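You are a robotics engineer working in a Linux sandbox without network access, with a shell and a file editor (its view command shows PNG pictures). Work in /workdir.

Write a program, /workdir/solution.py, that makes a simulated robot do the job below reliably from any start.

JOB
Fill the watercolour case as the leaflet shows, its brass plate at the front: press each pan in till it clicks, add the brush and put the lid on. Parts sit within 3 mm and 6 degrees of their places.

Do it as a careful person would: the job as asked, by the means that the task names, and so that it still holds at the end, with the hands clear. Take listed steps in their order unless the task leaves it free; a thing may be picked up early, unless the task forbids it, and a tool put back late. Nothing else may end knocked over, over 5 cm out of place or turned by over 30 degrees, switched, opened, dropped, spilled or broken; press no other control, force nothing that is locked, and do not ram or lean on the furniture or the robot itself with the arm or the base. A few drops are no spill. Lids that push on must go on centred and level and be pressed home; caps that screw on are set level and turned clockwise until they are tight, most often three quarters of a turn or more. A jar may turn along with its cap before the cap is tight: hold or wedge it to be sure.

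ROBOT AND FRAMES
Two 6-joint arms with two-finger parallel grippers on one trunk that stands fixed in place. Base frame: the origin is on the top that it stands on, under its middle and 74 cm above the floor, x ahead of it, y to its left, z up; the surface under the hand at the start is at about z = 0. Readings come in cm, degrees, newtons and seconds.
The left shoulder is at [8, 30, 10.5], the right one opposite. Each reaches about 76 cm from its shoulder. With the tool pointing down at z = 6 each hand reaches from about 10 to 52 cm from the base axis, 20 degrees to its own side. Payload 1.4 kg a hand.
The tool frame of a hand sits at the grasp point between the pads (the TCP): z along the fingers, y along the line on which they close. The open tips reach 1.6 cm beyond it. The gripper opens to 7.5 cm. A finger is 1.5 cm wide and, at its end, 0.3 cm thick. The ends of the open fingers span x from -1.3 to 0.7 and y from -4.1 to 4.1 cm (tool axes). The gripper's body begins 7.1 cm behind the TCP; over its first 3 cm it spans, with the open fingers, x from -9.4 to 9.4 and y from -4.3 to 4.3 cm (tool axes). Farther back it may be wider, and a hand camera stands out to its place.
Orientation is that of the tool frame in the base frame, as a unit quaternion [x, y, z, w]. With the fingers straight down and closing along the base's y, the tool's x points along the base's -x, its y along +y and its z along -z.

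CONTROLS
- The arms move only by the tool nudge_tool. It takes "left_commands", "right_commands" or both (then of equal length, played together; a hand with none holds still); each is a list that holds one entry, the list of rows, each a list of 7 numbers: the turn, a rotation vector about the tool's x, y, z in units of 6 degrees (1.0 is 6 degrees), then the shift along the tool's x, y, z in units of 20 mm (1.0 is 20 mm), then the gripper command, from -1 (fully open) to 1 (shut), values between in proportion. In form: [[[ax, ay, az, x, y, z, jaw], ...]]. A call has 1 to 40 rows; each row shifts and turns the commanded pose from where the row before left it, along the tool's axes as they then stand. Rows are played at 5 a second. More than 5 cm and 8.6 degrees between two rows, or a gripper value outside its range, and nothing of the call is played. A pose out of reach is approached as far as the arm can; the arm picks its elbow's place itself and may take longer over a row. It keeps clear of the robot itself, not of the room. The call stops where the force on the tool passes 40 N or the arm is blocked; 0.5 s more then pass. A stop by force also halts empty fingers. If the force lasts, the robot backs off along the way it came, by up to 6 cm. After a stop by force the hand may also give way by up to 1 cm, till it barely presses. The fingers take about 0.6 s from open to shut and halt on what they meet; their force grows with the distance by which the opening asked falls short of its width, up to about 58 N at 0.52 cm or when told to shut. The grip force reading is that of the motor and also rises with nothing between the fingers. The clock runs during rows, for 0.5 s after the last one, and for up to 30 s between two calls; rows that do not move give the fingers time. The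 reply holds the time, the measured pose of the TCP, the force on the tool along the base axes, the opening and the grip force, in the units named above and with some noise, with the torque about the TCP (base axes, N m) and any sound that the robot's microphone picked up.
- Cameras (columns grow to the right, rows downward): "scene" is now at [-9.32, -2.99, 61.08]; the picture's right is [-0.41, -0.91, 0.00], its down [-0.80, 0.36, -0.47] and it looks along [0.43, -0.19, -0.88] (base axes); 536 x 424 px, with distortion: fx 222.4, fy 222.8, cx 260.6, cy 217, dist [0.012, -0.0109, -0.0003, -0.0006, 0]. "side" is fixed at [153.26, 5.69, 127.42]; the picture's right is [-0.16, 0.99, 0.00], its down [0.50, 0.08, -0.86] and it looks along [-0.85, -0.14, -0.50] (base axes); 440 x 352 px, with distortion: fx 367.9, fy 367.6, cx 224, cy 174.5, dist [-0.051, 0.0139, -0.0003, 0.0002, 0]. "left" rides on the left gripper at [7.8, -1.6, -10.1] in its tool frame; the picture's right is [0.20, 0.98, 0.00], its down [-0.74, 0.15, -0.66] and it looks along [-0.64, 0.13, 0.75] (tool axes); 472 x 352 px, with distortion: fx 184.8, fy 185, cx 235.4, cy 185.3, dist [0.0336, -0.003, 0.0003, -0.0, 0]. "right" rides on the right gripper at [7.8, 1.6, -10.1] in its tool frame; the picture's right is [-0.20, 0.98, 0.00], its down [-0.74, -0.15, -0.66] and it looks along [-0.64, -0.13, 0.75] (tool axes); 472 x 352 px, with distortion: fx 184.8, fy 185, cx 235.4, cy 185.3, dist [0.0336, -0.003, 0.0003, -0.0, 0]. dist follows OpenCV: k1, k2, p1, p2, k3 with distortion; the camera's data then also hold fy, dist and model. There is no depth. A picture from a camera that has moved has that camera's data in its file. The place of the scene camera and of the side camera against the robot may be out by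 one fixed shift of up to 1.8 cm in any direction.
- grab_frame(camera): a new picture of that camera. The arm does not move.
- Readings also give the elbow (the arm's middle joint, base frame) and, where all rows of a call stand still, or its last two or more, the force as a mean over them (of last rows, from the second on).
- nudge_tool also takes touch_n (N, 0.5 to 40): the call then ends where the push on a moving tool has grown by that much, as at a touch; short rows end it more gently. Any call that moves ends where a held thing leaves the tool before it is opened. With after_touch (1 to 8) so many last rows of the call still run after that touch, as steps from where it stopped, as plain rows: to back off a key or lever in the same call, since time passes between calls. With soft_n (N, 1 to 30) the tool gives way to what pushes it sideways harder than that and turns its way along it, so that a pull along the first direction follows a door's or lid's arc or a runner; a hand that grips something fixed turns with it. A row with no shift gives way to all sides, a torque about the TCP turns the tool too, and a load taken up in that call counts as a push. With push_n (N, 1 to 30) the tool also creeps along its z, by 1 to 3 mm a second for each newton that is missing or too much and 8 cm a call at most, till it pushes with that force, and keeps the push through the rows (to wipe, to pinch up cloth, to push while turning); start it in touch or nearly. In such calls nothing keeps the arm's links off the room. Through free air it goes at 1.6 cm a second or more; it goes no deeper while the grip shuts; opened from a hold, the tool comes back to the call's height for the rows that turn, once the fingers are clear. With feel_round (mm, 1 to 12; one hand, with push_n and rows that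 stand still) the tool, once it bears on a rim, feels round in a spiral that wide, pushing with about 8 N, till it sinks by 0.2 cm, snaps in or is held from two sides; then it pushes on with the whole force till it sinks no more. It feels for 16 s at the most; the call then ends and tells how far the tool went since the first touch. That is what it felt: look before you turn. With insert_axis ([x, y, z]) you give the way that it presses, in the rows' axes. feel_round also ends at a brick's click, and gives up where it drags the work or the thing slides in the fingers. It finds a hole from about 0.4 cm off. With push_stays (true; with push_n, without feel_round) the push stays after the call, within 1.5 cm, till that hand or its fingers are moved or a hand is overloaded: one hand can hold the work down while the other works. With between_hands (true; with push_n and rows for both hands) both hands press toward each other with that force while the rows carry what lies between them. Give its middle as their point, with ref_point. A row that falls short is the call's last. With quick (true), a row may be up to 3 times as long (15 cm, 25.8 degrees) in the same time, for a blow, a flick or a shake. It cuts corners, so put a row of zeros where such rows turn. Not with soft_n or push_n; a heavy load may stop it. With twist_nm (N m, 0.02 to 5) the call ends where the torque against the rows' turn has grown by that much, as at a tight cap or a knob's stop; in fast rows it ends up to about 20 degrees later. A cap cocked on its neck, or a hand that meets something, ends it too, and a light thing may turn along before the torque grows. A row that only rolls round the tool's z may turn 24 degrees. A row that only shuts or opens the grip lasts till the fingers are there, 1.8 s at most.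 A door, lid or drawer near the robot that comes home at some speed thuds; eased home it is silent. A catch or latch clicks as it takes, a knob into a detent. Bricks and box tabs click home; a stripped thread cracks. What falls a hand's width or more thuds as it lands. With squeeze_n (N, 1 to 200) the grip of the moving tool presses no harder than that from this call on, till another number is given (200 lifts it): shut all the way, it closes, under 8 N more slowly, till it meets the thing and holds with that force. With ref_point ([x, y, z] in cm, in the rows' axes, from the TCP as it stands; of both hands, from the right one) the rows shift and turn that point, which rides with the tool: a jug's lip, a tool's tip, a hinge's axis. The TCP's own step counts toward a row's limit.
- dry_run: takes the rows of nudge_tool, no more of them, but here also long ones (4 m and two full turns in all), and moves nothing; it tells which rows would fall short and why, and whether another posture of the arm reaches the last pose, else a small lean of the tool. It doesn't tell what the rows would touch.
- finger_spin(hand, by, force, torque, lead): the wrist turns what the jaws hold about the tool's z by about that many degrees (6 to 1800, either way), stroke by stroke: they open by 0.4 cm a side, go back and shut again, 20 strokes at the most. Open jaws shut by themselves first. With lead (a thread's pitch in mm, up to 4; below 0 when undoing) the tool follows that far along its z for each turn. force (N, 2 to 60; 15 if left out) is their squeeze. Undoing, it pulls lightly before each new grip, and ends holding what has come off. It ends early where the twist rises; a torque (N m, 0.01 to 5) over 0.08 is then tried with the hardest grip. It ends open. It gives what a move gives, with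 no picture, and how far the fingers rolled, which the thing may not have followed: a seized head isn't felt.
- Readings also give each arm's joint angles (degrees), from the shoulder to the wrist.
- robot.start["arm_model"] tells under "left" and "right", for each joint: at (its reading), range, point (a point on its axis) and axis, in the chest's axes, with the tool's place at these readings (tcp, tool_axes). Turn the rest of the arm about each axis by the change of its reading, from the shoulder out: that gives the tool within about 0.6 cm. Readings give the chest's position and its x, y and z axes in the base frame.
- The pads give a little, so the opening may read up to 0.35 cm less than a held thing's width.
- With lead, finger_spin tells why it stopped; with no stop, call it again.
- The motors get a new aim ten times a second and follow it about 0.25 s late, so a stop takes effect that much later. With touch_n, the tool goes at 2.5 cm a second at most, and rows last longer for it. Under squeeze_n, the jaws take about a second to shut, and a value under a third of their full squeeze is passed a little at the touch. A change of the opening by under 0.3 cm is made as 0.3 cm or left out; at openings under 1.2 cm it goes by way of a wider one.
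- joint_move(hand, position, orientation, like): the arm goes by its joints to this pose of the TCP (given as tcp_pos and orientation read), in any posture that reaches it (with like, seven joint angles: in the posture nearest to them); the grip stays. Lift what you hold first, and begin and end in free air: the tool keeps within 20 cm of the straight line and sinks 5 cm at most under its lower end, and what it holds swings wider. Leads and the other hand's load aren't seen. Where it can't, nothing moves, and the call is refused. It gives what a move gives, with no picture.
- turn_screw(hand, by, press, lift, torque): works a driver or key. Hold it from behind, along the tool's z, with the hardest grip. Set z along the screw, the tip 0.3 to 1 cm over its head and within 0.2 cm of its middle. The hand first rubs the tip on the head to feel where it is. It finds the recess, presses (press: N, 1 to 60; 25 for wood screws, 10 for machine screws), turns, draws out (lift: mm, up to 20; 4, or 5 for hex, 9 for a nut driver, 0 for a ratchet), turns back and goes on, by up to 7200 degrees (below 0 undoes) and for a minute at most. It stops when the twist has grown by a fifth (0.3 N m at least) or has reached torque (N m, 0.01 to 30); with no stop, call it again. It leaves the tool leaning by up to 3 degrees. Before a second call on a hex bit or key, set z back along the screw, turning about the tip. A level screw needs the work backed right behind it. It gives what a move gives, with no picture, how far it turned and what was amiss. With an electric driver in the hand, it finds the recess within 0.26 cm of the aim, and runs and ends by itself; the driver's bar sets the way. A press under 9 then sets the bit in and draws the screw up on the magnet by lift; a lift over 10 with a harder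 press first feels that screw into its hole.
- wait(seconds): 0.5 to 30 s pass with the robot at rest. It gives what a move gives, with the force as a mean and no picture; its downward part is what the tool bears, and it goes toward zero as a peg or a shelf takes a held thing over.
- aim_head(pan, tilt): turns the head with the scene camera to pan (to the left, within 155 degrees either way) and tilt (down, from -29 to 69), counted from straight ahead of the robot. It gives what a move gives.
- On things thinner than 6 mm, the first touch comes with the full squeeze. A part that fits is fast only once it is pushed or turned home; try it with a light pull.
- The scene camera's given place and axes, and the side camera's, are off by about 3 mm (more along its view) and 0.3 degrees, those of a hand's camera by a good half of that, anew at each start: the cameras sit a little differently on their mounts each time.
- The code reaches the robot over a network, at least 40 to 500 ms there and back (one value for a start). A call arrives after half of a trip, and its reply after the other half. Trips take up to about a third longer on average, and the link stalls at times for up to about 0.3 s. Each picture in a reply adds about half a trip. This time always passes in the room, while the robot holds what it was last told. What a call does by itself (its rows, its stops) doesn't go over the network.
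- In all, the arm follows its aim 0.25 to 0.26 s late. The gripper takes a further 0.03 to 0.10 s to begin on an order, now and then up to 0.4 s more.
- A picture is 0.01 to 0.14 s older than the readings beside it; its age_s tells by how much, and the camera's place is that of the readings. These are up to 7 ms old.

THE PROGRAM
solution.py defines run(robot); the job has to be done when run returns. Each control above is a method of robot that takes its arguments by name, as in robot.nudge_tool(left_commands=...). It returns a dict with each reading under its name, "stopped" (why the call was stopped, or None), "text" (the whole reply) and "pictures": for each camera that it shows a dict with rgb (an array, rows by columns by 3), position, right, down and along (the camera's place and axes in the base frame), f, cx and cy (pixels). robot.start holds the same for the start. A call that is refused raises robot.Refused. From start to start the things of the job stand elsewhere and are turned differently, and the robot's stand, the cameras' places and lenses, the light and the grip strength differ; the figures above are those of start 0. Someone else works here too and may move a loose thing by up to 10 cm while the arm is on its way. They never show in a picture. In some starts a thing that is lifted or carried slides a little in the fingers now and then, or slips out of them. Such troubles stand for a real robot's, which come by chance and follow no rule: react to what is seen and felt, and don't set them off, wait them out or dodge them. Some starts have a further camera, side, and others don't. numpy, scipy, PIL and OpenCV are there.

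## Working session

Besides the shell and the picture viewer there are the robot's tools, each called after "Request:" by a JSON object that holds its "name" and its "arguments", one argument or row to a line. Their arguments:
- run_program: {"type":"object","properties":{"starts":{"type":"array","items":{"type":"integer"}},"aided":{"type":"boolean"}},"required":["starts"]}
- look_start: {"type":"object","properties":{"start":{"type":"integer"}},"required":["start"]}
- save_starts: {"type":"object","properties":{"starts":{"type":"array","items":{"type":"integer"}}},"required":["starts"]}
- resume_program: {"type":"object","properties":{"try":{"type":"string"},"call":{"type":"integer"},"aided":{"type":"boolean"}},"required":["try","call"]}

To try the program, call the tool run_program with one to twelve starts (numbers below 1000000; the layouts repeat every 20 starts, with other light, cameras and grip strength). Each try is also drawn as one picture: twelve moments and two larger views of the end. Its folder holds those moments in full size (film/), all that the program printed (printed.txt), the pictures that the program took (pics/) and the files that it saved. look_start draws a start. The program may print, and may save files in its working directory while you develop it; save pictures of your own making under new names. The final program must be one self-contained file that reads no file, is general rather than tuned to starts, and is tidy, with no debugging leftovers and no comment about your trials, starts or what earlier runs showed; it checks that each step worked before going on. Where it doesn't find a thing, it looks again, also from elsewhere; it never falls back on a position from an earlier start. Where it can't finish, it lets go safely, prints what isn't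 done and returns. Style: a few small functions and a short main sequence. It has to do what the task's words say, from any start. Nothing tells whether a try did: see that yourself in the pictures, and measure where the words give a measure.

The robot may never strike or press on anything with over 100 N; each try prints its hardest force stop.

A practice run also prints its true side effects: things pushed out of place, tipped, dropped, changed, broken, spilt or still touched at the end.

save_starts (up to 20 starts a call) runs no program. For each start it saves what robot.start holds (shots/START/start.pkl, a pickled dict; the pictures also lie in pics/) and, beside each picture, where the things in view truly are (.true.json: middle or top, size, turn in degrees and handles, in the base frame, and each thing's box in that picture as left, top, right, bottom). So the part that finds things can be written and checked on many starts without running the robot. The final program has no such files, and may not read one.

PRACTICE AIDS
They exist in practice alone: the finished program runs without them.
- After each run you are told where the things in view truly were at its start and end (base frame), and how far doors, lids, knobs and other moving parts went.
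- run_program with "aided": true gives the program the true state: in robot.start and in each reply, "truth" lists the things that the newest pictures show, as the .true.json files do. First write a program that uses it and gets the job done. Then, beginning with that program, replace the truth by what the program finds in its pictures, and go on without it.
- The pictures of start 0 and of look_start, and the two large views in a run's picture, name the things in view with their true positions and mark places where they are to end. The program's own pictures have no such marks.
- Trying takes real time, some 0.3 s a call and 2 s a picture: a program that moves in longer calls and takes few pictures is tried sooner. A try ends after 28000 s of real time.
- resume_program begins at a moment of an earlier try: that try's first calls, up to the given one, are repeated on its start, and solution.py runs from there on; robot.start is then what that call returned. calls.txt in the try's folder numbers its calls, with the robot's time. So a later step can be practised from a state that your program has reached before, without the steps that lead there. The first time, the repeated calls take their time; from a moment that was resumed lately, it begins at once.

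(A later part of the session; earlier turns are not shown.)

Request:
{"name": "run_program", "arguments": {
  "starts": [43,44,45,46,47,48,49,50,51,53,56,58],
  "aided": true
}}

```text
start 43: the program ran to its end; ended at 215 s after 122 calls; force stops 0; side effects: none; picture: runs/019_start43/film.png
truly, at the start (base frame, cm): watercolour case middle [36.3, -19.5, 1.9], turned -99.0 degrees; round watercolour brush middle [33.4, -60.5, 2.2], turned -82.0 degrees; clear case lid middle [31.8, -48.0, 2.7], turned 8.0 degrees; teal watercolour pan middle [27.0, 17.5, 1.9], turned -90.0 degrees; red watercolour pan middle [27.0, 11.5, 1.9], turned -90.0 degrees; black watercolour pan middle [27.0, 5.5, 1.9], turned -90.0 degrees; yellow watercolour pan middle [27.0, -0.5, 1.9], turned -90.0 degrees; brown watercolour pan middle [35.5, 17.5, 1.9], turned -90.0 degrees; blue watercolour pan middle [35.5, 11.5, 1.9], turned -90.0 degrees; white watercolour pan middle [35.5, 5.5, 1.9], turned -90.0 degrees; purple watercolour pan middle [35.5, -0.5, 1.9], turned -90.0 degrees; orange watercolour pan middle [44.0, 17.5, 1.9], turned -90.0 degrees; grey watercolour pan middle [44.0, 11.5, 1.9], turned -90.0 degrees; green watercolour pan middle [44.0, 5.5, 1.9], turned -90.0 degrees; pink watercolour pan middle [42.6, -1.1, 1.9], turned -91.0 degrees; watercolour case leaflet middle [61.6, -20.8, 13.3], turned -88.0 degrees
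truly, at the end (base frame, cm): watercolour case middle [36.3, -19.5, 1.9], turned -99.0 degrees; round watercolour brush middle [33.4, -60.5, 2.2], turned -82.0 degrees; clear case lid middle [31.8, -48.0, 2.7], turned 8.0 degrees; teal watercolour pan middle [27.0, 17.5, 1.9], turned -90.0 degrees; red watercolour pan middle [27.0, 11.5, 1.9], turned -90.0 degrees; black watercolour pan middle [27.0, 5.5, 1.9], turned -90.0 degrees; yellow watercolour pan middle [41.0, -14.4, 2.2], turned -99.0 degrees; brown watercolour pan middle [35.5, 17.5, 1.9], turned -90.0 degrees; blue watercolour pan middle [35.5, 11.5, 1.9], turned -90.0 degrees; white watercolour pan middle [42.0, -10.7, 2.4], turned -99.0 degrees; purple watercolour pan middle [33.1, 1.3, 1.9], turned -87.0 degrees; orange watercolour pan middle [44.0, 17.5, 1.9], turned -90.0 degrees; grey watercolour pan middle [44.0, 11.5, 1.9], turned -90.0 degrees; green watercolour pan middle [44.0, 5.5, 1.9], turned -90.0 degrees; pink watercolour pan middle [42.6, -1.1, 1.9], turned -91.0 degrees; lid rest board middle [32.1, -50.7, 1.1], turned -82.0 degrees
Mishap: the white pan did not click.
Mishap: the white pan is out of reach.
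Mishap: the white pan is out of reach.
Mishap: the white pan is out of reach.
Mishap: the white pan is out of reach.
Mishap: the white pan is out of reach.
Mishap: the white pan is out of reach.
Mishap: the white pan is out of reach.
Not done: the white pan, the orange pan, the red pan, the pink pan, the purple pan, the blue pan, the teal pan, the green pan, the brown pan, the grey pan, the black pan, the brush, the lid, because the white pan is out of reach.

start 44: the program ran to its end; ended at 893 s after 540 calls; force stops 0; side effects: none; picture: runs/019_start44/film.png
truly, at the start (base frame, cm): watercolour case middle [28.8, -16.5, 1.9], turned -87.0 degrees; round watercolour brush middle [32.8, -57.2, 2.2], turned -87.0 degrees; clear case lid middle [32.1, -44.6, 2.7], turned 3.0 degrees; teal watercolour pan middle [26.0, 22.1, 1.9], turned -51.0 degrees; red watercolour pan middle [25.5, 15.6, 1.9], turned 105.0 degrees; black watercolour pan middle [25.4, 8.4, 1.9], turned -85.0 degrees; yellow watercolour pan middle [25.9, 2.4, 1.9], turned -85.0 degrees; brown watercolour pan middle [32.9, 21.0, 1.9], turned -85.0 degrees; blue watercolour pan middle [33.4, 15.0, 1.9], turned -85.0 degrees; white watercolour pan middle [33.9, 9.0, 1.9], turned -85.0 degrees; purple watercolour pan middle [35.7, 2.9, 1.9], turned 13.0 degrees; orange watercolour pan middle [41.4, 21.7, 1.9], turned -85.0 degrees; grey watercolour pan middle [41.9, 15.7, 1.9], turned -85.0 degrees; green watercolour pan middle [42.3, 9.7, 1.9], turned -85.0 degrees; pink watercolour pan middle [42.8, 3.7, 1.9], turned -85.0 degrees; paint pan board middle [33.6, 12.0, 0.5], turned -85.0 degrees
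truly, at the end (base frame, cm): watercolour case middle [28.8, -16.5, 1.9], turned -87.0 degrees; round watercolour brush middle [28.9, -16.6, 2.7], turned -177.0 degrees; clear case lid middle [29.0, -16.6, 5.0], turned 93.0 degrees; teal watercolour pan middle [24.8, -11.0, 2.2], turned -87.0 degrees; red watercolour pan middle [32.8, -18.2, 2.2], turned 93.0 degrees; black watercolour pan middle [25.6, -26.2, 2.2], turned -87.0 degrees; yellow watercolour pan middle [32.4, -10.6, 2.2], turned -87.0 degrees; brown watercolour pan middle [25.2, -18.6, 2.2], turned -88.0 degrees; blue watercolour pan middle [24.6, -7.2, 2.2], turned -87.0 degrees; white watercolour pan middle [32.2, -6.8, 2.2], turned -87.0 degrees; purple watercolour pan middle [33.2, -25.8, 2.2], turned 93.0 degrees; orange watercolour pan middle [32.6, -14.4, 2.2], turned -87.0 degrees; grey watercolour pan middle [25.4, -22.4, 2.2], turned -87.0 degrees; green watercolour pan middle [25.0, -14.8, 2.2], turned -87.0 degrees; pink watercolour pan middle [33.0, -22.0, 2.2], turned -88.0 degrees; lid rest board middle [32.3, -47.4, 1.1], turned -87.0 degrees
Done: the pans are clicked in, the brush is in and the lid is on.

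start 45: the program ran to its end; ended at 919 s after 670 calls; force stops 0; side effects: none; picture: runs/019_start45/film.png
truly, at the start (base frame, cm): watercolour case middle [29.6, -19.4, 1.9], turned 169.0 degrees; round watercolour brush middle [28.1, -61.5, 2.2], turned -95.0 degrees; clear case lid middle [29.2, -48.9, 2.7], turned -5.0 degrees; teal watercolour pan middle [21.9, 19.6, 1.9], turned -92.0 degrees; red watercolour pan middle [21.7, 13.6, 1.9], turned -92.0 degrees; black watercolour pan middle [21.5, 7.6, 1.9], turned -92.0 degrees; yellow watercolour pan middle [21.3, 1.6, 1.9], turned -92.0 degrees; brown watercolour pan middle [30.4, 19.3, 1.9], turned -92.0 degrees; blue watercolour pan middle [30.2, 13.3, 1.9], turned -92.0 degrees; white watercolour pan middle [30.0, 7.3, 1.9], turned -92.0 degrees; purple watercolour pan middle [29.8, 1.3, 1.9], turned -92.0 degrees; orange watercolour pan middle [40.4, 19.8, 1.9], turned -3.0 degrees; grey watercolour pan middle [38.7, 13.0, 1.9], turned -92.0 degrees; green watercolour pan middle [38.5, 7.0, 1.9], turned -92.0 degrees; pink watercolour pan middle [38.3, 1.0, 1.9], turned -92.0 degrees; watercolour case leaflet middle [57.1, -20.3, 13.3], turned -90.0 degrees
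truly, at the end (base frame, cm): watercolour case middle [28.7, -19.8, 1.9], turned -91.0 degrees; round watercolour brush middle [28.7, -19.9, 2.7], turned 179.0 degrees; clear case lid middle [28.8, -19.8, 5.0], turned 89.0 degrees; teal watercolour pan middle [25.0, -14.0, 2.2], turned -91.0 degrees; red watercolour pan middle [32.5, -21.7, 2.2], turned -91.0 degrees; black watercolour pan middle [24.8, -29.2, 2.2], turned -90.0 degrees; yellow watercolour pan middle [32.6, -14.1, 2.2], turned -91.0 degrees; brown watercolour pan middle [24.9, -21.6, 2.2], turned -90.0 degrees; blue watercolour pan middle [25.1, -10.2, 2.2], turned -91.0 degrees; white watercolour pan middle [32.7, -10.3, 2.2], turned -91.0 degrees; purple watercolour pan middle [32.4, -29.3, 2.2], turned -91.0 degrees; orange watercolour pan middle [32.6, -17.9, 2.2], turned -91.0 degrees; grey watercolour pan middle [24.9, -25.4, 2.2], turned -90.0 degrees; green watercolour pan middle [25.0, -17.8, 2.2], turned -91.0 degrees; pink watercolour pan middle [32.5, -25.5, 2.2], turned -91.0 degrees; lid rest board middle [29.0, -51.7, 1.1], turned -95.0 degrees
Mishap: the brush is not centred.
Mishap: the brush is not centred.
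Done: the pans are clicked in, the brush is in and the lid is on.

start 46: the program ran to its end; ended at 790 s after 474 calls; force stops 0; side effects: none; picture: runs/019_start46/film.png
truly, at the start (base frame, cm): watercolour case middle [30.0, -18.3, 1.9], turned -90.0 degrees; round watercolour brush middle [25.5, -56.0, 2.2], turned -95.0 degrees; clear case lid middle [26.7, -43.4, 2.7], turned -5.0 degrees; teal watercolour pan middle [21.4, 19.5, 1.9], turned -91.0 degrees; red watercolour pan middle [21.2, 13.5, 1.9], turned -91.0 degrees; black watercolour pan middle [21.1, 7.5, 1.9], turned -91.0 degrees; yellow watercolour pan middle [20.9, 1.5, 1.9], turned -91.0 degrees; brown watercolour pan middle [28.9, 20.2, 1.9], turned 0.0 degrees; blue watercolour pan middle [29.7, 13.3, 1.9], turned -91.0 degrees; white watercolour pan middle [29.6, 7.3, 1.9], turned -91.0 degrees; purple watercolour pan middle [29.4, 1.3, 1.9], turned -91.0 degrees; orange watercolour pan middle [38.4, 19.1, 1.9], turned -91.0 degrees; grey watercolour pan middle [39.4, 12.4, 1.9], turned 98.0 degrees; green watercolour pan middle [38.1, 7.1, 1.9], turned -91.0 degrees; pink watercolour pan middle [37.9, 1.1, 1.9], turned -91.0 degrees; watercolour case leaflet middle [56.9, -15.6, 13.3], turned -90.0 degrees
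truly, at the end (base frame, cm): watercolour case middle [30.0, -18.3, 1.9], turned -90.0 degrees; round watercolour brush middle [30.1, -18.4, 2.7], turned -180.0 degrees; clear case lid middle [30.2, -18.4, 5.0], turned 90.0 degrees; teal watercolour pan middle [26.3, -12.6, 2.2], turned -90.0 degrees; red watercolour pan middle [33.9, -20.2, 2.2], turned -90.0 degrees; black watercolour pan middle [26.3, -27.8, 2.2], turned -90.0 degrees; yellow watercolour pan middle [33.9, -12.6, 2.2], turned -90.0 degrees; brown watercolour pan middle [26.3, -20.2, 2.2], turned -90.0 degrees; blue watercolour pan middle [26.3, -8.8, 2.2], turned -90.0 degrees; white watercolour pan middle [33.9, -8.8, 2.2], turned -90.0 degrees; purple watercolour pan middle [33.9, -27.8, 2.2], turned -90.0 degrees; orange watercolour pan middle [33.9, -16.4, 2.2], turned -90.0 degrees; grey watercolour pan middle [26.3, -24.0, 2.2], turned 90.0 degrees; green watercolour pan middle [26.3, -16.4, 2.2], turned -90.0 degrees; pink watercolour pan middle [33.9, -24.0, 2.2], turned -90.0 degrees; lid rest board middle [26.5, -46.1, 1.1], turned -95.0 degrees
Done: the pans are clicked in, the brush is in and the lid is on.

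start 47: the program ran to its end; ended at 855 s after 555 calls; force stops 0; side effects: none; picture: runs/019_start47/film.png
truly, at the start (base frame, cm): watercolour case middle [30.3, -16.6, 1.9], turned -93.0 degrees; round watercolour brush middle [32.7, -57.8, 2.2], turned -77.0 degrees; clear case lid middle [29.9, -45.4, 2.7], turned 13.0 degrees; teal watercolour pan middle [24.9, 20.8, 1.9], turned -85.0 degrees; red watercolour pan middle [25.5, 14.9, 1.9], turned -85.0 degrees; black watercolour pan middle [28.2, 8.4, 1.9], turned 27.0 degrees; yellow watercolour pan middle [26.6, 2.9, 1.9], turned -85.0 degrees; brown watercolour pan middle [34.8, 22.3, 1.9], turned 22.0 degrees; blue watercolour pan middle [34.0, 15.7, 1.9], turned -85.0 degrees; white watercolour pan middle [34.5, 9.7, 1.9], turned -85.0 degrees; purple watercolour pan middle [36.4, 2.1, 1.9], turned 126.0 degrees; orange watercolour pan middle [41.9, 22.4, 1.9], turned -85.0 degrees; grey watercolour pan middle [42.4, 16.5, 1.9], turned -85.0 degrees; green watercolour pan middle [43.0, 10.5, 1.9], turned -85.0 degrees; pink watercolour pan middle [43.5, 4.5, 1.9], turned -85.0 degrees; paint pan board middle [34.2, 12.7, 0.5], turned -85.0 degrees
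truly, at the end (base frame, cm): watercolour case middle [25.9, -18.6, 1.9], turned -70.0 degrees; round watercolour brush middle [26.0, -18.5, 2.7], turned -160.0 degrees; clear case lid middle [26.0, -18.6, 5.0], turned 110.0 degrees; teal watercolour pan middle [20.4, -14.5, 2.2], turned -70.0 degrees; red watercolour pan middle [30.2, -19.0, 2.2], turned -70.0 degrees; black watercolour pan middle [25.7, -28.8, 2.2], turned 111.0 degrees; yellow watercolour pan middle [27.5, -11.9, 2.2], turned -70.0 degrees; brown watercolour pan middle [23.0, -21.6, 2.2], turned -69.0 degrees; blue watercolour pan middle [19.1, -11.0, 2.2], turned -70.0 degrees; white watercolour pan middle [26.2, -8.3, 2.2], turned -70.0 degrees; purple watercolour pan middle [32.8, -26.1, 2.2], turned 111.0 degrees; orange watercolour pan middle [28.8, -15.4, 2.2], turned -70.0 degrees; grey watercolour pan middle [24.4, -25.2, 2.2], turned -69.0 degrees; green watercolour pan middle [21.7, -18.1, 2.2], turned -70.0 degrees; pink watercolour pan middle [31.5, -22.6, 2.2], turned -69.0 degrees; lid rest board middle [30.5, -48.1, 1.1], turned -77.0 degrees
Mishap: the case is not where it was.
Done: the pans are clicked in, the brush is in and the lid is on.

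start 48: the program ran to its end; ended at 738 s after 512 calls; force stops 0; side effects: none; picture: runs/019_start48/film.png
truly, at the start (base frame, cm): watercolour case middle [32.6, -23.0, 1.9], turned -90.0 degrees; round watercolour brush middle [33.6, -66.1, 2.2], turned -85.0 degrees; clear case lid middle [32.4, -53.5, 2.7], turned 5.0 degrees; teal watercolour pan middle [25.8, 14.5, 1.9], turned -88.0 degrees; red watercolour pan middle [27.9, 8.9, 1.9], turned 54.0 degrees; black watercolour pan middle [26.1, 2.5, 1.9], turned -88.0 degrees; yellow watercolour pan middle [26.3, -3.5, 1.9], turned -88.0 degrees; brown watercolour pan middle [34.3, 14.7, 1.9], turned -88.0 degrees; blue watercolour pan middle [34.4, 8.7, 1.9], turned -88.0 degrees; white watercolour pan middle [35.7, 3.0, 1.9], turned -90.0 degrees; purple watercolour pan middle [34.8, -3.3, 1.9], turned -88.0 degrees; orange watercolour pan middle [42.8, 15.0, 1.9], turned -88.0 degrees; grey watercolour pan middle [42.9, 9.0, 1.9], turned -88.0 degrees; green watercolour pan middle [43.1, 3.0, 1.9], turned -88.0 degrees; pink watercolour pan middle [43.3, -3.0, 1.9], turned -88.0 degrees; watercolour case leaflet middle [60.5, -28.1, 13.3], turned -91.0 degrees
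truly, at the end (base frame, cm): watercolour case middle [32.6, -23.0, 1.9], turned -90.0 degrees; round watercolour brush middle [32.6, -23.2, 2.8], turned -180.0 degrees; clear case lid middle [32.7, -23.1, 5.0], turned 90.0 degrees; teal watercolour pan middle [28.8, -17.3, 2.2], turned -90.0 degrees; red watercolour pan middle [36.4, -24.9, 2.2], turned 91.0 degrees; black watercolour pan middle [28.9, -32.5, 2.2], turned -90.0 degrees; yellow watercolour pan middle [36.4, -17.3, 2.2], turned -90.0 degrees; brown watercolour pan middle [28.8, -24.9, 2.2], turned -90.0 degrees; blue watercolour pan middle [28.8, -13.5, 2.2], turned -90.0 degrees; white watercolour pan middle [36.4, -13.5, 2.2], turned -90.0 degrees; purple watercolour pan middle [36.5, -32.5, 2.2], turned -90.0 degrees; orange watercolour pan middle [36.4, -21.1, 2.2], turned -90.0 degrees; grey watercolour pan middle [28.9, -28.7, 2.2], turned -89.0 degrees; green watercolour pan middle [28.8, -21.1, 2.2], turned -90.0 degrees; pink watercolour pan middle [36.5, -28.7, 2.2], turned -90.0 degrees; lid rest board middle [32.7, -56.3, 1.1], turned -85.0 degrees
Mishap: stopped in row 5 (right hand): the held thing left the tool; the commanded pose is now the measured one.
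Done: the pans are clicked in, the brush is in and the lid is on.

start 49: the program ran to its end; ended at 709 s after 503 calls; force stops 0; side effects: none; picture: runs/019_start49/film.png
truly, at the start (base frame, cm): watercolour case middle [29.1, -19.9, 1.9], turned -98.0 degrees; round watercolour brush middle [23.2, -59.6, 2.2], turned -102.0 degrees; clear case lid middle [25.1, -48.6, 2.7], turned -10.0 degrees; teal watercolour pan middle [22.0, 17.5, 1.9], turned -90.0 degrees; red watercolour pan middle [22.0, 11.5, 1.9], turned -90.0 degrees; black watercolour pan middle [22.0, 5.5, 1.9], turned -90.0 degrees; yellow watercolour pan middle [23.3, -0.9, 1.9], turned -10.0 degrees; brown watercolour pan middle [30.5, 17.5, 1.9], turned -90.0 degrees; blue watercolour pan middle [30.5, 11.5, 1.9], turned -90.0 degrees; white watercolour pan middle [31.3, 5.6, 1.9], turned 39.0 degrees; purple watercolour pan middle [30.5, -0.5, 1.9], turned -90.0 degrees; orange watercolour pan middle [39.0, 17.5, 1.9], turned -90.0 degrees; grey watercolour pan middle [39.0, 11.5, 1.9], turned -90.0 degrees; green watercolour pan middle [39.0, 5.5, 1.9], turned -90.0 degrees; pink watercolour pan middle [40.2, -1.9, 1.9], turned -29.0 degrees; watercolour case leaflet middle [55.9, -19.4, 13.3], turned -90.0 degrees
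truly, at the end (base frame, cm): watercolour case middle [29.2, -19.9, 1.9], turned -98.0 degrees; round watercolour brush middle [29.2, -20.0, 2.7], turned 172.0 degrees; clear case lid middle [29.3, -20.0, 5.0], turned 82.0 degrees; teal watercolour pan middle [26.2, -13.8, 2.2], turned -98.0 degrees; red watercolour pan middle [32.7, -22.4, 2.2], turned -98.0 degrees; black watercolour pan middle [24.2, -28.8, 2.2], turned -98.0 degrees; yellow watercolour pan middle [33.8, -14.8, 2.2], turned -98.0 degrees; brown watercolour pan middle [25.2, -21.3, 2.2], turned -98.0 degrees; blue watercolour pan middle [26.8, -10.0, 2.2], turned -98.0 degrees; white watercolour pan middle [34.3, -11.1, 2.2], turned 82.0 degrees; purple watercolour pan middle [31.7, -29.9, 2.2], turned -98.0 degrees; orange watercolour pan middle [33.3, -18.6, 2.2], turned -98.0 degrees; grey watercolour pan middle [24.7, -25.1, 2.2], turned -98.0 degrees; green watercolour pan middle [25.7, -17.5, 2.2], turned -98.0 degrees; pink watercolour pan middle [32.2, -26.1, 2.2], turned -98.0 degrees; lid rest board middle [25.1, -50.0, 1.1], turned -102.0 degrees
Done: the pans are clicked in, the brush is in and the lid is on.

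start 50: the program ran to its end; ended at 877 s after 530 calls; force stops 0; side effects: none; picture: runs/019_start50/film.png
truly, at the start (base frame, cm): watercolour case middle [31.8, -16.6, 1.9], turned -94.0 degrees; round watercolour brush middle [30.8, -55.2, 2.2], turned -91.0 degrees; clear case lid middle [30.9, -42.5, 2.7], turned -1.0 degrees; teal watercolour pan middle [25.9, 23.9, 1.9], turned -89.0 degrees; red watercolour pan middle [26.0, 17.9, 1.9], turned -89.0 degrees; black watercolour pan middle [26.1, 11.9, 1.9], turned -89.0 degrees; yellow watercolour pan middle [26.3, 5.9, 1.9], turned -89.0 degrees; brown watercolour pan middle [34.3, 24.1, 1.9], turned -89.0 degrees; blue watercolour pan middle [34.5, 18.1, 1.9], turned -89.0 degrees; white watercolour pan middle [34.6, 12.1, 1.9], turned -89.0 degrees; purple watercolour pan middle [34.8, 6.1, 1.9], turned -89.0 degrees; orange watercolour pan middle [42.8, 24.3, 1.9], turned -89.0 degrees; grey watercolour pan middle [43.0, 18.3, 1.9], turned -89.0 degrees; green watercolour pan middle [43.1, 12.3, 1.9], turned -89.0 degrees; pink watercolour pan middle [43.3, 6.3, 1.9], turned -89.0 degrees; paint pan board middle [34.6, 15.1, 0.5], turned -89.0 degrees
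truly, at the end (base frame, cm): watercolour case middle [31.8, -16.6, 1.9], turned -94.0 degrees; round watercolour brush middle [31.8, -16.7, 2.7], turned 176.0 degrees; clear case lid middle [31.9, -16.7, 5.0], turned 86.0 degrees; teal watercolour pan middle [28.5, -10.7, 2.2], turned -94.0 degrees; red watercolour pan middle [35.5, -18.8, 2.2], turned -94.0 degrees; black watercolour pan middle [27.4, -25.8, 2.2], turned -94.0 degrees; yellow watercolour pan middle [36.1, -11.2, 2.2], turned -94.0 degrees; brown watercolour pan middle [27.9, -18.2, 2.2], turned -94.0 degrees; blue watercolour pan middle [28.8, -6.9, 2.2], turned -94.0 degrees; white watercolour pan middle [36.4, -7.4, 2.2], turned -95.0 degrees; purple watercolour pan middle [35.0, -26.4, 2.2], turned -94.0 degrees; orange watercolour pan middle [35.8, -15.0, 2.2], turned -95.0 degrees; grey watercolour pan middle [27.7, -22.0, 2.2], turned -95.0 degrees; green watercolour pan middle [28.2, -14.4, 2.2], turned -94.0 degrees; pink watercolour pan middle [35.2, -22.6, 2.2], turned -94.0 degrees; lid rest board middle [30.9, -45.3, 1.1], turned -91.0 degrees
Done: the pans are clicked in, the brush is in and the lid is on.

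start 51: the program ran to its end; ended at 863 s after 554 calls; force stops 0; side effects: none; picture: runs/019_start51/film.png
truly, at the start (base frame, cm): watercolour case middle [30.4, -13.5, 1.9], turned -163.0 degrees; round watercolour brush middle [26.5, -53.9, 2.2], turned -112.0 degrees; clear case lid middle [31.2, -42.2, 2.7], turned -22.0 degrees; teal watercolour pan middle [27.0, 22.5, 1.9], turned -90.0 degrees; red watercolour pan middle [27.0, 16.5, 1.9], turned -90.0 degrees; black watercolour pan middle [27.0, 10.5, 1.9], turned -90.0 degrees; yellow watercolour pan middle [27.0, 4.5, 1.9], turned -90.0 degrees; brown watercolour pan middle [36.9, 23.8, 1.9], turned -97.0 degrees; blue watercolour pan middle [34.7, 16.0, 1.9], turned 44.0 degrees; white watercolour pan middle [35.5, 10.5, 1.9], turned -90.0 degrees; purple watercolour pan middle [35.5, 4.5, 1.9], turned -90.0 degrees; orange watercolour pan middle [44.0, 22.5, 1.9], turned -90.0 degrees; grey watercolour pan middle [44.0, 16.5, 1.9], turned -90.0 degrees; green watercolour pan middle [44.0, 10.5, 1.9], turned -90.0 degrees; pink watercolour pan middle [44.0, 4.5, 1.9], turned -90.0 degrees; paint pan board middle [35.5, 13.5, 0.5], turned -90.0 degrees
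truly, at the end (base frame, cm): watercolour case middle [29.0, -13.7, 1.9], turned -89.0 degrees; round watercolour brush middle [29.0, -13.5, 2.7], turned -179.0 degrees; clear case lid middle [29.1, -13.7, 5.0], turned 91.0 degrees; teal watercolour pan middle [25.2, -8.0, 2.2], turned -89.0 degrees; red watercolour pan middle [32.9, -15.5, 2.2], turned -89.0 degrees; black watercolour pan middle [25.4, -23.2, 2.2], turned -89.0 degrees; yellow watercolour pan middle [32.8, -7.9, 2.2], turned -89.0 degrees; brown watercolour pan middle [25.3, -15.6, 2.2], turned -89.0 degrees; blue watercolour pan middle [25.1, -4.2, 2.2], turned 91.0 degrees; white watercolour pan middle [32.7, -4.1, 2.2], turned -90.0 degrees; purple watercolour pan middle [33.0, -23.1, 2.2], turned -88.0 degrees; orange watercolour pan middle [32.8, -11.7, 2.2], turned -89.0 degrees; grey watercolour pan middle [25.3, -19.4, 2.2], turned -89.0 degrees; green watercolour pan middle [25.2, -11.8, 2.2], turned -89.0 degrees; pink watercolour pan middle [32.9, -19.3, 2.2], turned -89.0 degrees; lid rest board middle [30.1, -44.8, 1.1], turned -112.0 degrees
Mishap: the brush is not centred.
Done: the pans are clicked in, the brush is in and the lid is on.

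start 53: the program ran to its end; ended at 879 s after 472 calls; force stops 0; side effects: none; picture: runs/019_start53/film.png
truly, at the start (base frame, cm): watercolour case middle [27.5, -20.3, 1.9], turned -164.0 degrees; round watercolour brush middle [33.9, -57.1, 2.2], turned -90.0 degrees; clear case lid middle [33.8, -44.4, 2.7], turned 0.0 degrees; teal watercolour pan middle [27.0, 19.0, 1.9], turned -90.0 degrees; red watercolour pan middle [28.3, 12.8, 1.9], turned 66.0 degrees; black watercolour pan middle [26.9, 7.0, 1.9], turned -90.0 degrees; yellow watercolour pan middle [26.9, 1.0, 1.9], turned -90.0 degrees; brown watercolour pan middle [35.5, 19.0, 1.9], turned -90.0 degrees; blue watercolour pan middle [35.4, 13.0, 1.9], turned -90.0 degrees; white watercolour pan middle [35.4, 7.0, 1.9], turned -90.0 degrees; purple watercolour pan middle [35.4, 1.0, 1.9], turned -90.0 degrees; orange watercolour pan middle [44.0, 18.9, 1.9], turned -90.0 degrees; grey watercolour pan middle [43.9, 12.9, 1.9], turned -90.0 degrees; green watercolour pan middle [43.9, 6.9, 1.9], turned -90.0 degrees; pink watercolour pan middle [42.3, 1.7, 1.9], turned 7.0 degrees; watercolour case leaflet middle [59.6, -25.8, 13.3], turned -91.0 degrees
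truly, at the end (base frame, cm): watercolour case middle [29.0, -18.8, 1.9], turned -90.0 degrees; round watercolour brush middle [29.0, -18.8, 2.7], turned 180.0 degrees; clear case lid middle [29.1, -18.8, 5.0], turned 90.0 degrees; teal watercolour pan middle [25.3, -13.1, 2.2], turned -90.0 degrees; red watercolour pan middle [32.8, -20.7, 2.2], turned 90.0 degrees; black watercolour pan middle [25.2, -28.3, 2.2], turned -90.0 degrees; yellow watercolour pan middle [32.9, -13.1, 2.2], turned -90.0 degrees; brown watercolour pan middle [25.2, -20.7, 2.2], turned -90.0 degrees; blue watercolour pan middle [25.3, -9.3, 2.2], turned -90.0 degrees; white watercolour pan middle [32.9, -9.3, 2.2], turned -90.0 degrees; purple watercolour pan middle [32.8, -28.3, 2.2], turned -90.0 degrees; orange watercolour pan middle [32.8, -16.9, 2.2], turned -90.0 degrees; grey watercolour pan middle [25.2, -24.5, 2.2], turned -90.0 degrees; green watercolour pan middle [25.2, -16.9, 2.2], turned -91.0 degrees; pink watercolour pan middle [32.8, -24.5, 2.2], turned 90.0 degrees; lid rest board middle [33.8, -47.2, 1.1], turned -90.0 degrees
Done: the pans are clicked in, the brush is in and the lid is on.

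start 56: the program ran to its end; ended at 1010 s after 491 calls; force stops 0; side effects: none; picture: runs/019_start56/film.png
truly, at the start (base frame, cm): watercolour case middle [22.9, -20.1, 1.9], turned -98.0 degrees; round watercolour brush middle [18.3, -61.3, 2.2], turned -108.0 degrees; clear case lid middle [22.1, -49.2, 2.7], turned -18.0 degrees; teal watercolour pan middle [16.7, 19.5, 1.9], turned -97.0 degrees; red watercolour pan middle [16.0, 13.6, 1.9], turned -97.0 degrees; black watercolour pan middle [15.3, 7.6, 1.9], turned -97.0 degrees; yellow watercolour pan middle [15.4, 2.3, 1.9], turned 68.0 degrees; brown watercolour pan middle [25.1, 18.5, 1.9], turned -97.0 degrees; blue watercolour pan middle [24.4, 12.5, 1.9], turned -97.0 degrees; white watercolour pan middle [23.7, 6.6, 1.9], turned -97.0 degrees; purple watercolour pan middle [23.0, 0.6, 1.9], turned -97.0 degrees; orange watercolour pan middle [33.6, 17.5, 1.9], turned -97.0 degrees; grey watercolour pan middle [32.9, 11.5, 1.9], turned -97.0 degrees; green watercolour pan middle [32.1, 5.6, 1.9], turned -97.0 degrees; pink watercolour pan middle [31.4, -0.4, 1.9], turned -97.0 degrees; watercolour case leaflet middle [50.7, -20.0, 13.3], turned -90.0 degrees
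truly, at the end (base frame, cm): watercolour case middle [26.2, -21.3, 1.9], turned -75.0 degrees; round watercolour brush middle [26.3, -21.0, 2.7], turned -165.0 degrees; clear case lid middle [26.4, -21.3, 5.0], turned 105.0 degrees; teal watercolour pan middle [21.2, -16.7, 2.2], turned -75.0 degrees; red watercolour pan middle [30.4, -22.1, 2.2], turned -75.0 degrees; black watercolour pan middle [25.0, -31.4, 2.2], turned -75.0 degrees; yellow watercolour pan middle [28.5, -14.8, 2.2], turned 105.0 degrees; brown watercolour pan middle [23.1, -24.0, 2.2], turned -75.0 degrees; blue watercolour pan middle [20.2, -13.0, 2.2], turned -75.0 degrees; white watercolour pan middle [27.5, -11.1, 2.2], turned -75.0 degrees; purple watercolour pan middle [32.4, -29.5, 2.2], turned 105.0 degrees; orange watercolour pan middle [29.5, -18.4, 2.2], turned 105.0 degrees; grey watercolour pan middle [24.1, -27.7, 2.2], turned -75.0 degrees; green watercolour pan middle [22.1, -20.4, 2.2], turned -75.0 degrees; pink watercolour pan middle [31.4, -25.8, 2.2], turned -75.0 degrees; lid rest board middle [21.3, -51.9, 1.1], turned -108.0 degrees
Mishap: the brush is not centred.
Done: the pans are clicked in, the brush is in and the lid is on.

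start 58: the program ran to its end; ended at 353 s after 176 calls; force stops 0; side effects: none; picture: runs/019_start58/film.png
truly, at the start (base frame, cm): watercolour case middle [29.1, -9.7, 1.9], turned -91.0 degrees; round watercolour brush middle [34.0, -48.2, 2.2], turned -84.0 degrees; clear case lid middle [32.7, -35.6, 2.7], turned 6.0 degrees; teal watercolour pan middle [26.1, 28.9, 1.9], turned -17.0 degrees; red watercolour pan middle [24.7, 23.0, 1.9], turned -88.0 degrees; black watercolour pan middle [24.9, 17.0, 1.9], turned -88.0 degrees; yellow watercolour pan middle [25.1, 11.0, 1.9], turned -88.0 degrees; brown watercolour pan middle [33.0, 29.3, 1.9], turned -88.0 degrees; blue watercolour pan middle [33.2, 23.3, 1.9], turned -88.0 degrees; white watercolour pan middle [33.4, 17.3, 1.9], turned -88.0 degrees; purple watercolour pan middle [33.6, 11.3, 1.9], turned -88.0 degrees; orange watercolour pan middle [41.5, 29.6, 1.9], turned -88.0 degrees; grey watercolour pan middle [41.7, 23.6, 1.9], turned -88.0 degrees; green watercolour pan middle [41.9, 17.6, 1.9], turned -88.0 degrees; pink watercolour pan middle [42.1, 11.6, 1.9], turned -88.0 degrees; paint pan board middle [33.3, 20.3, 0.5], turned -88.0 degrees
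truly, at the end (base frame, cm): watercolour case middle [27.8, -10.0, 1.9], turned -81.0 degrees; round watercolour brush middle [34.0, -48.2, 2.2], turned -84.0 degrees; clear case lid middle [32.7, -35.6, 2.7], turned 6.0 degrees; teal watercolour pan middle [26.1, 28.9, 1.9], turned -17.0 degrees; red watercolour pan middle [24.7, 23.0, 1.9], turned -88.0 degrees; black watercolour pan middle [24.9, 17.0, 1.9], turned -88.0 degrees; yellow watercolour pan middle [30.7, -3.7, 2.2], turned -81.0 degrees; brown watercolour pan middle [33.0, 29.3, 1.9], turned -88.0 degrees; blue watercolour pan middle [33.2, 23.3, 1.9], turned -88.0 degrees; white watercolour pan middle [30.2, -0.5, 2.4], turned -80.0 degrees; purple watercolour pan middle [33.6, 11.3, 1.9], turned -88.0 degrees; orange watercolour pan middle [41.5, 29.6, 1.9], turned -88.0 degrees; grey watercolour pan middle [41.7, 23.6, 1.9], turned -88.0 degrees; green watercolour pan middle [41.9, 17.6, 1.9], turned -88.0 degrees; pink watercolour pan middle [42.1, 11.6, 1.9], turned -88.0 degrees; paint pan board middle [33.3, 20.3, 0.5], turned -88.0 degrees
Mishap: the white pan did not click.
Mishap: the white pan is not where it was.
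Mishap: the white pan is not where it was.
Mishap: the white pan is not where it was.
Mishap: the white pan is not where it was.
Mishap: the white pan is not where it was.
Mishap: the white pan is not where it was.
Mishap: the white pan is not where it was.
Not done: the white pan, the orange pan, the red pan, the pink pan, the purple pan, the blue pan, the teal pan, the green pan, the brown pan, the grey pan, the black pan, the brush, the lid, because the white pan is not where it was.
```

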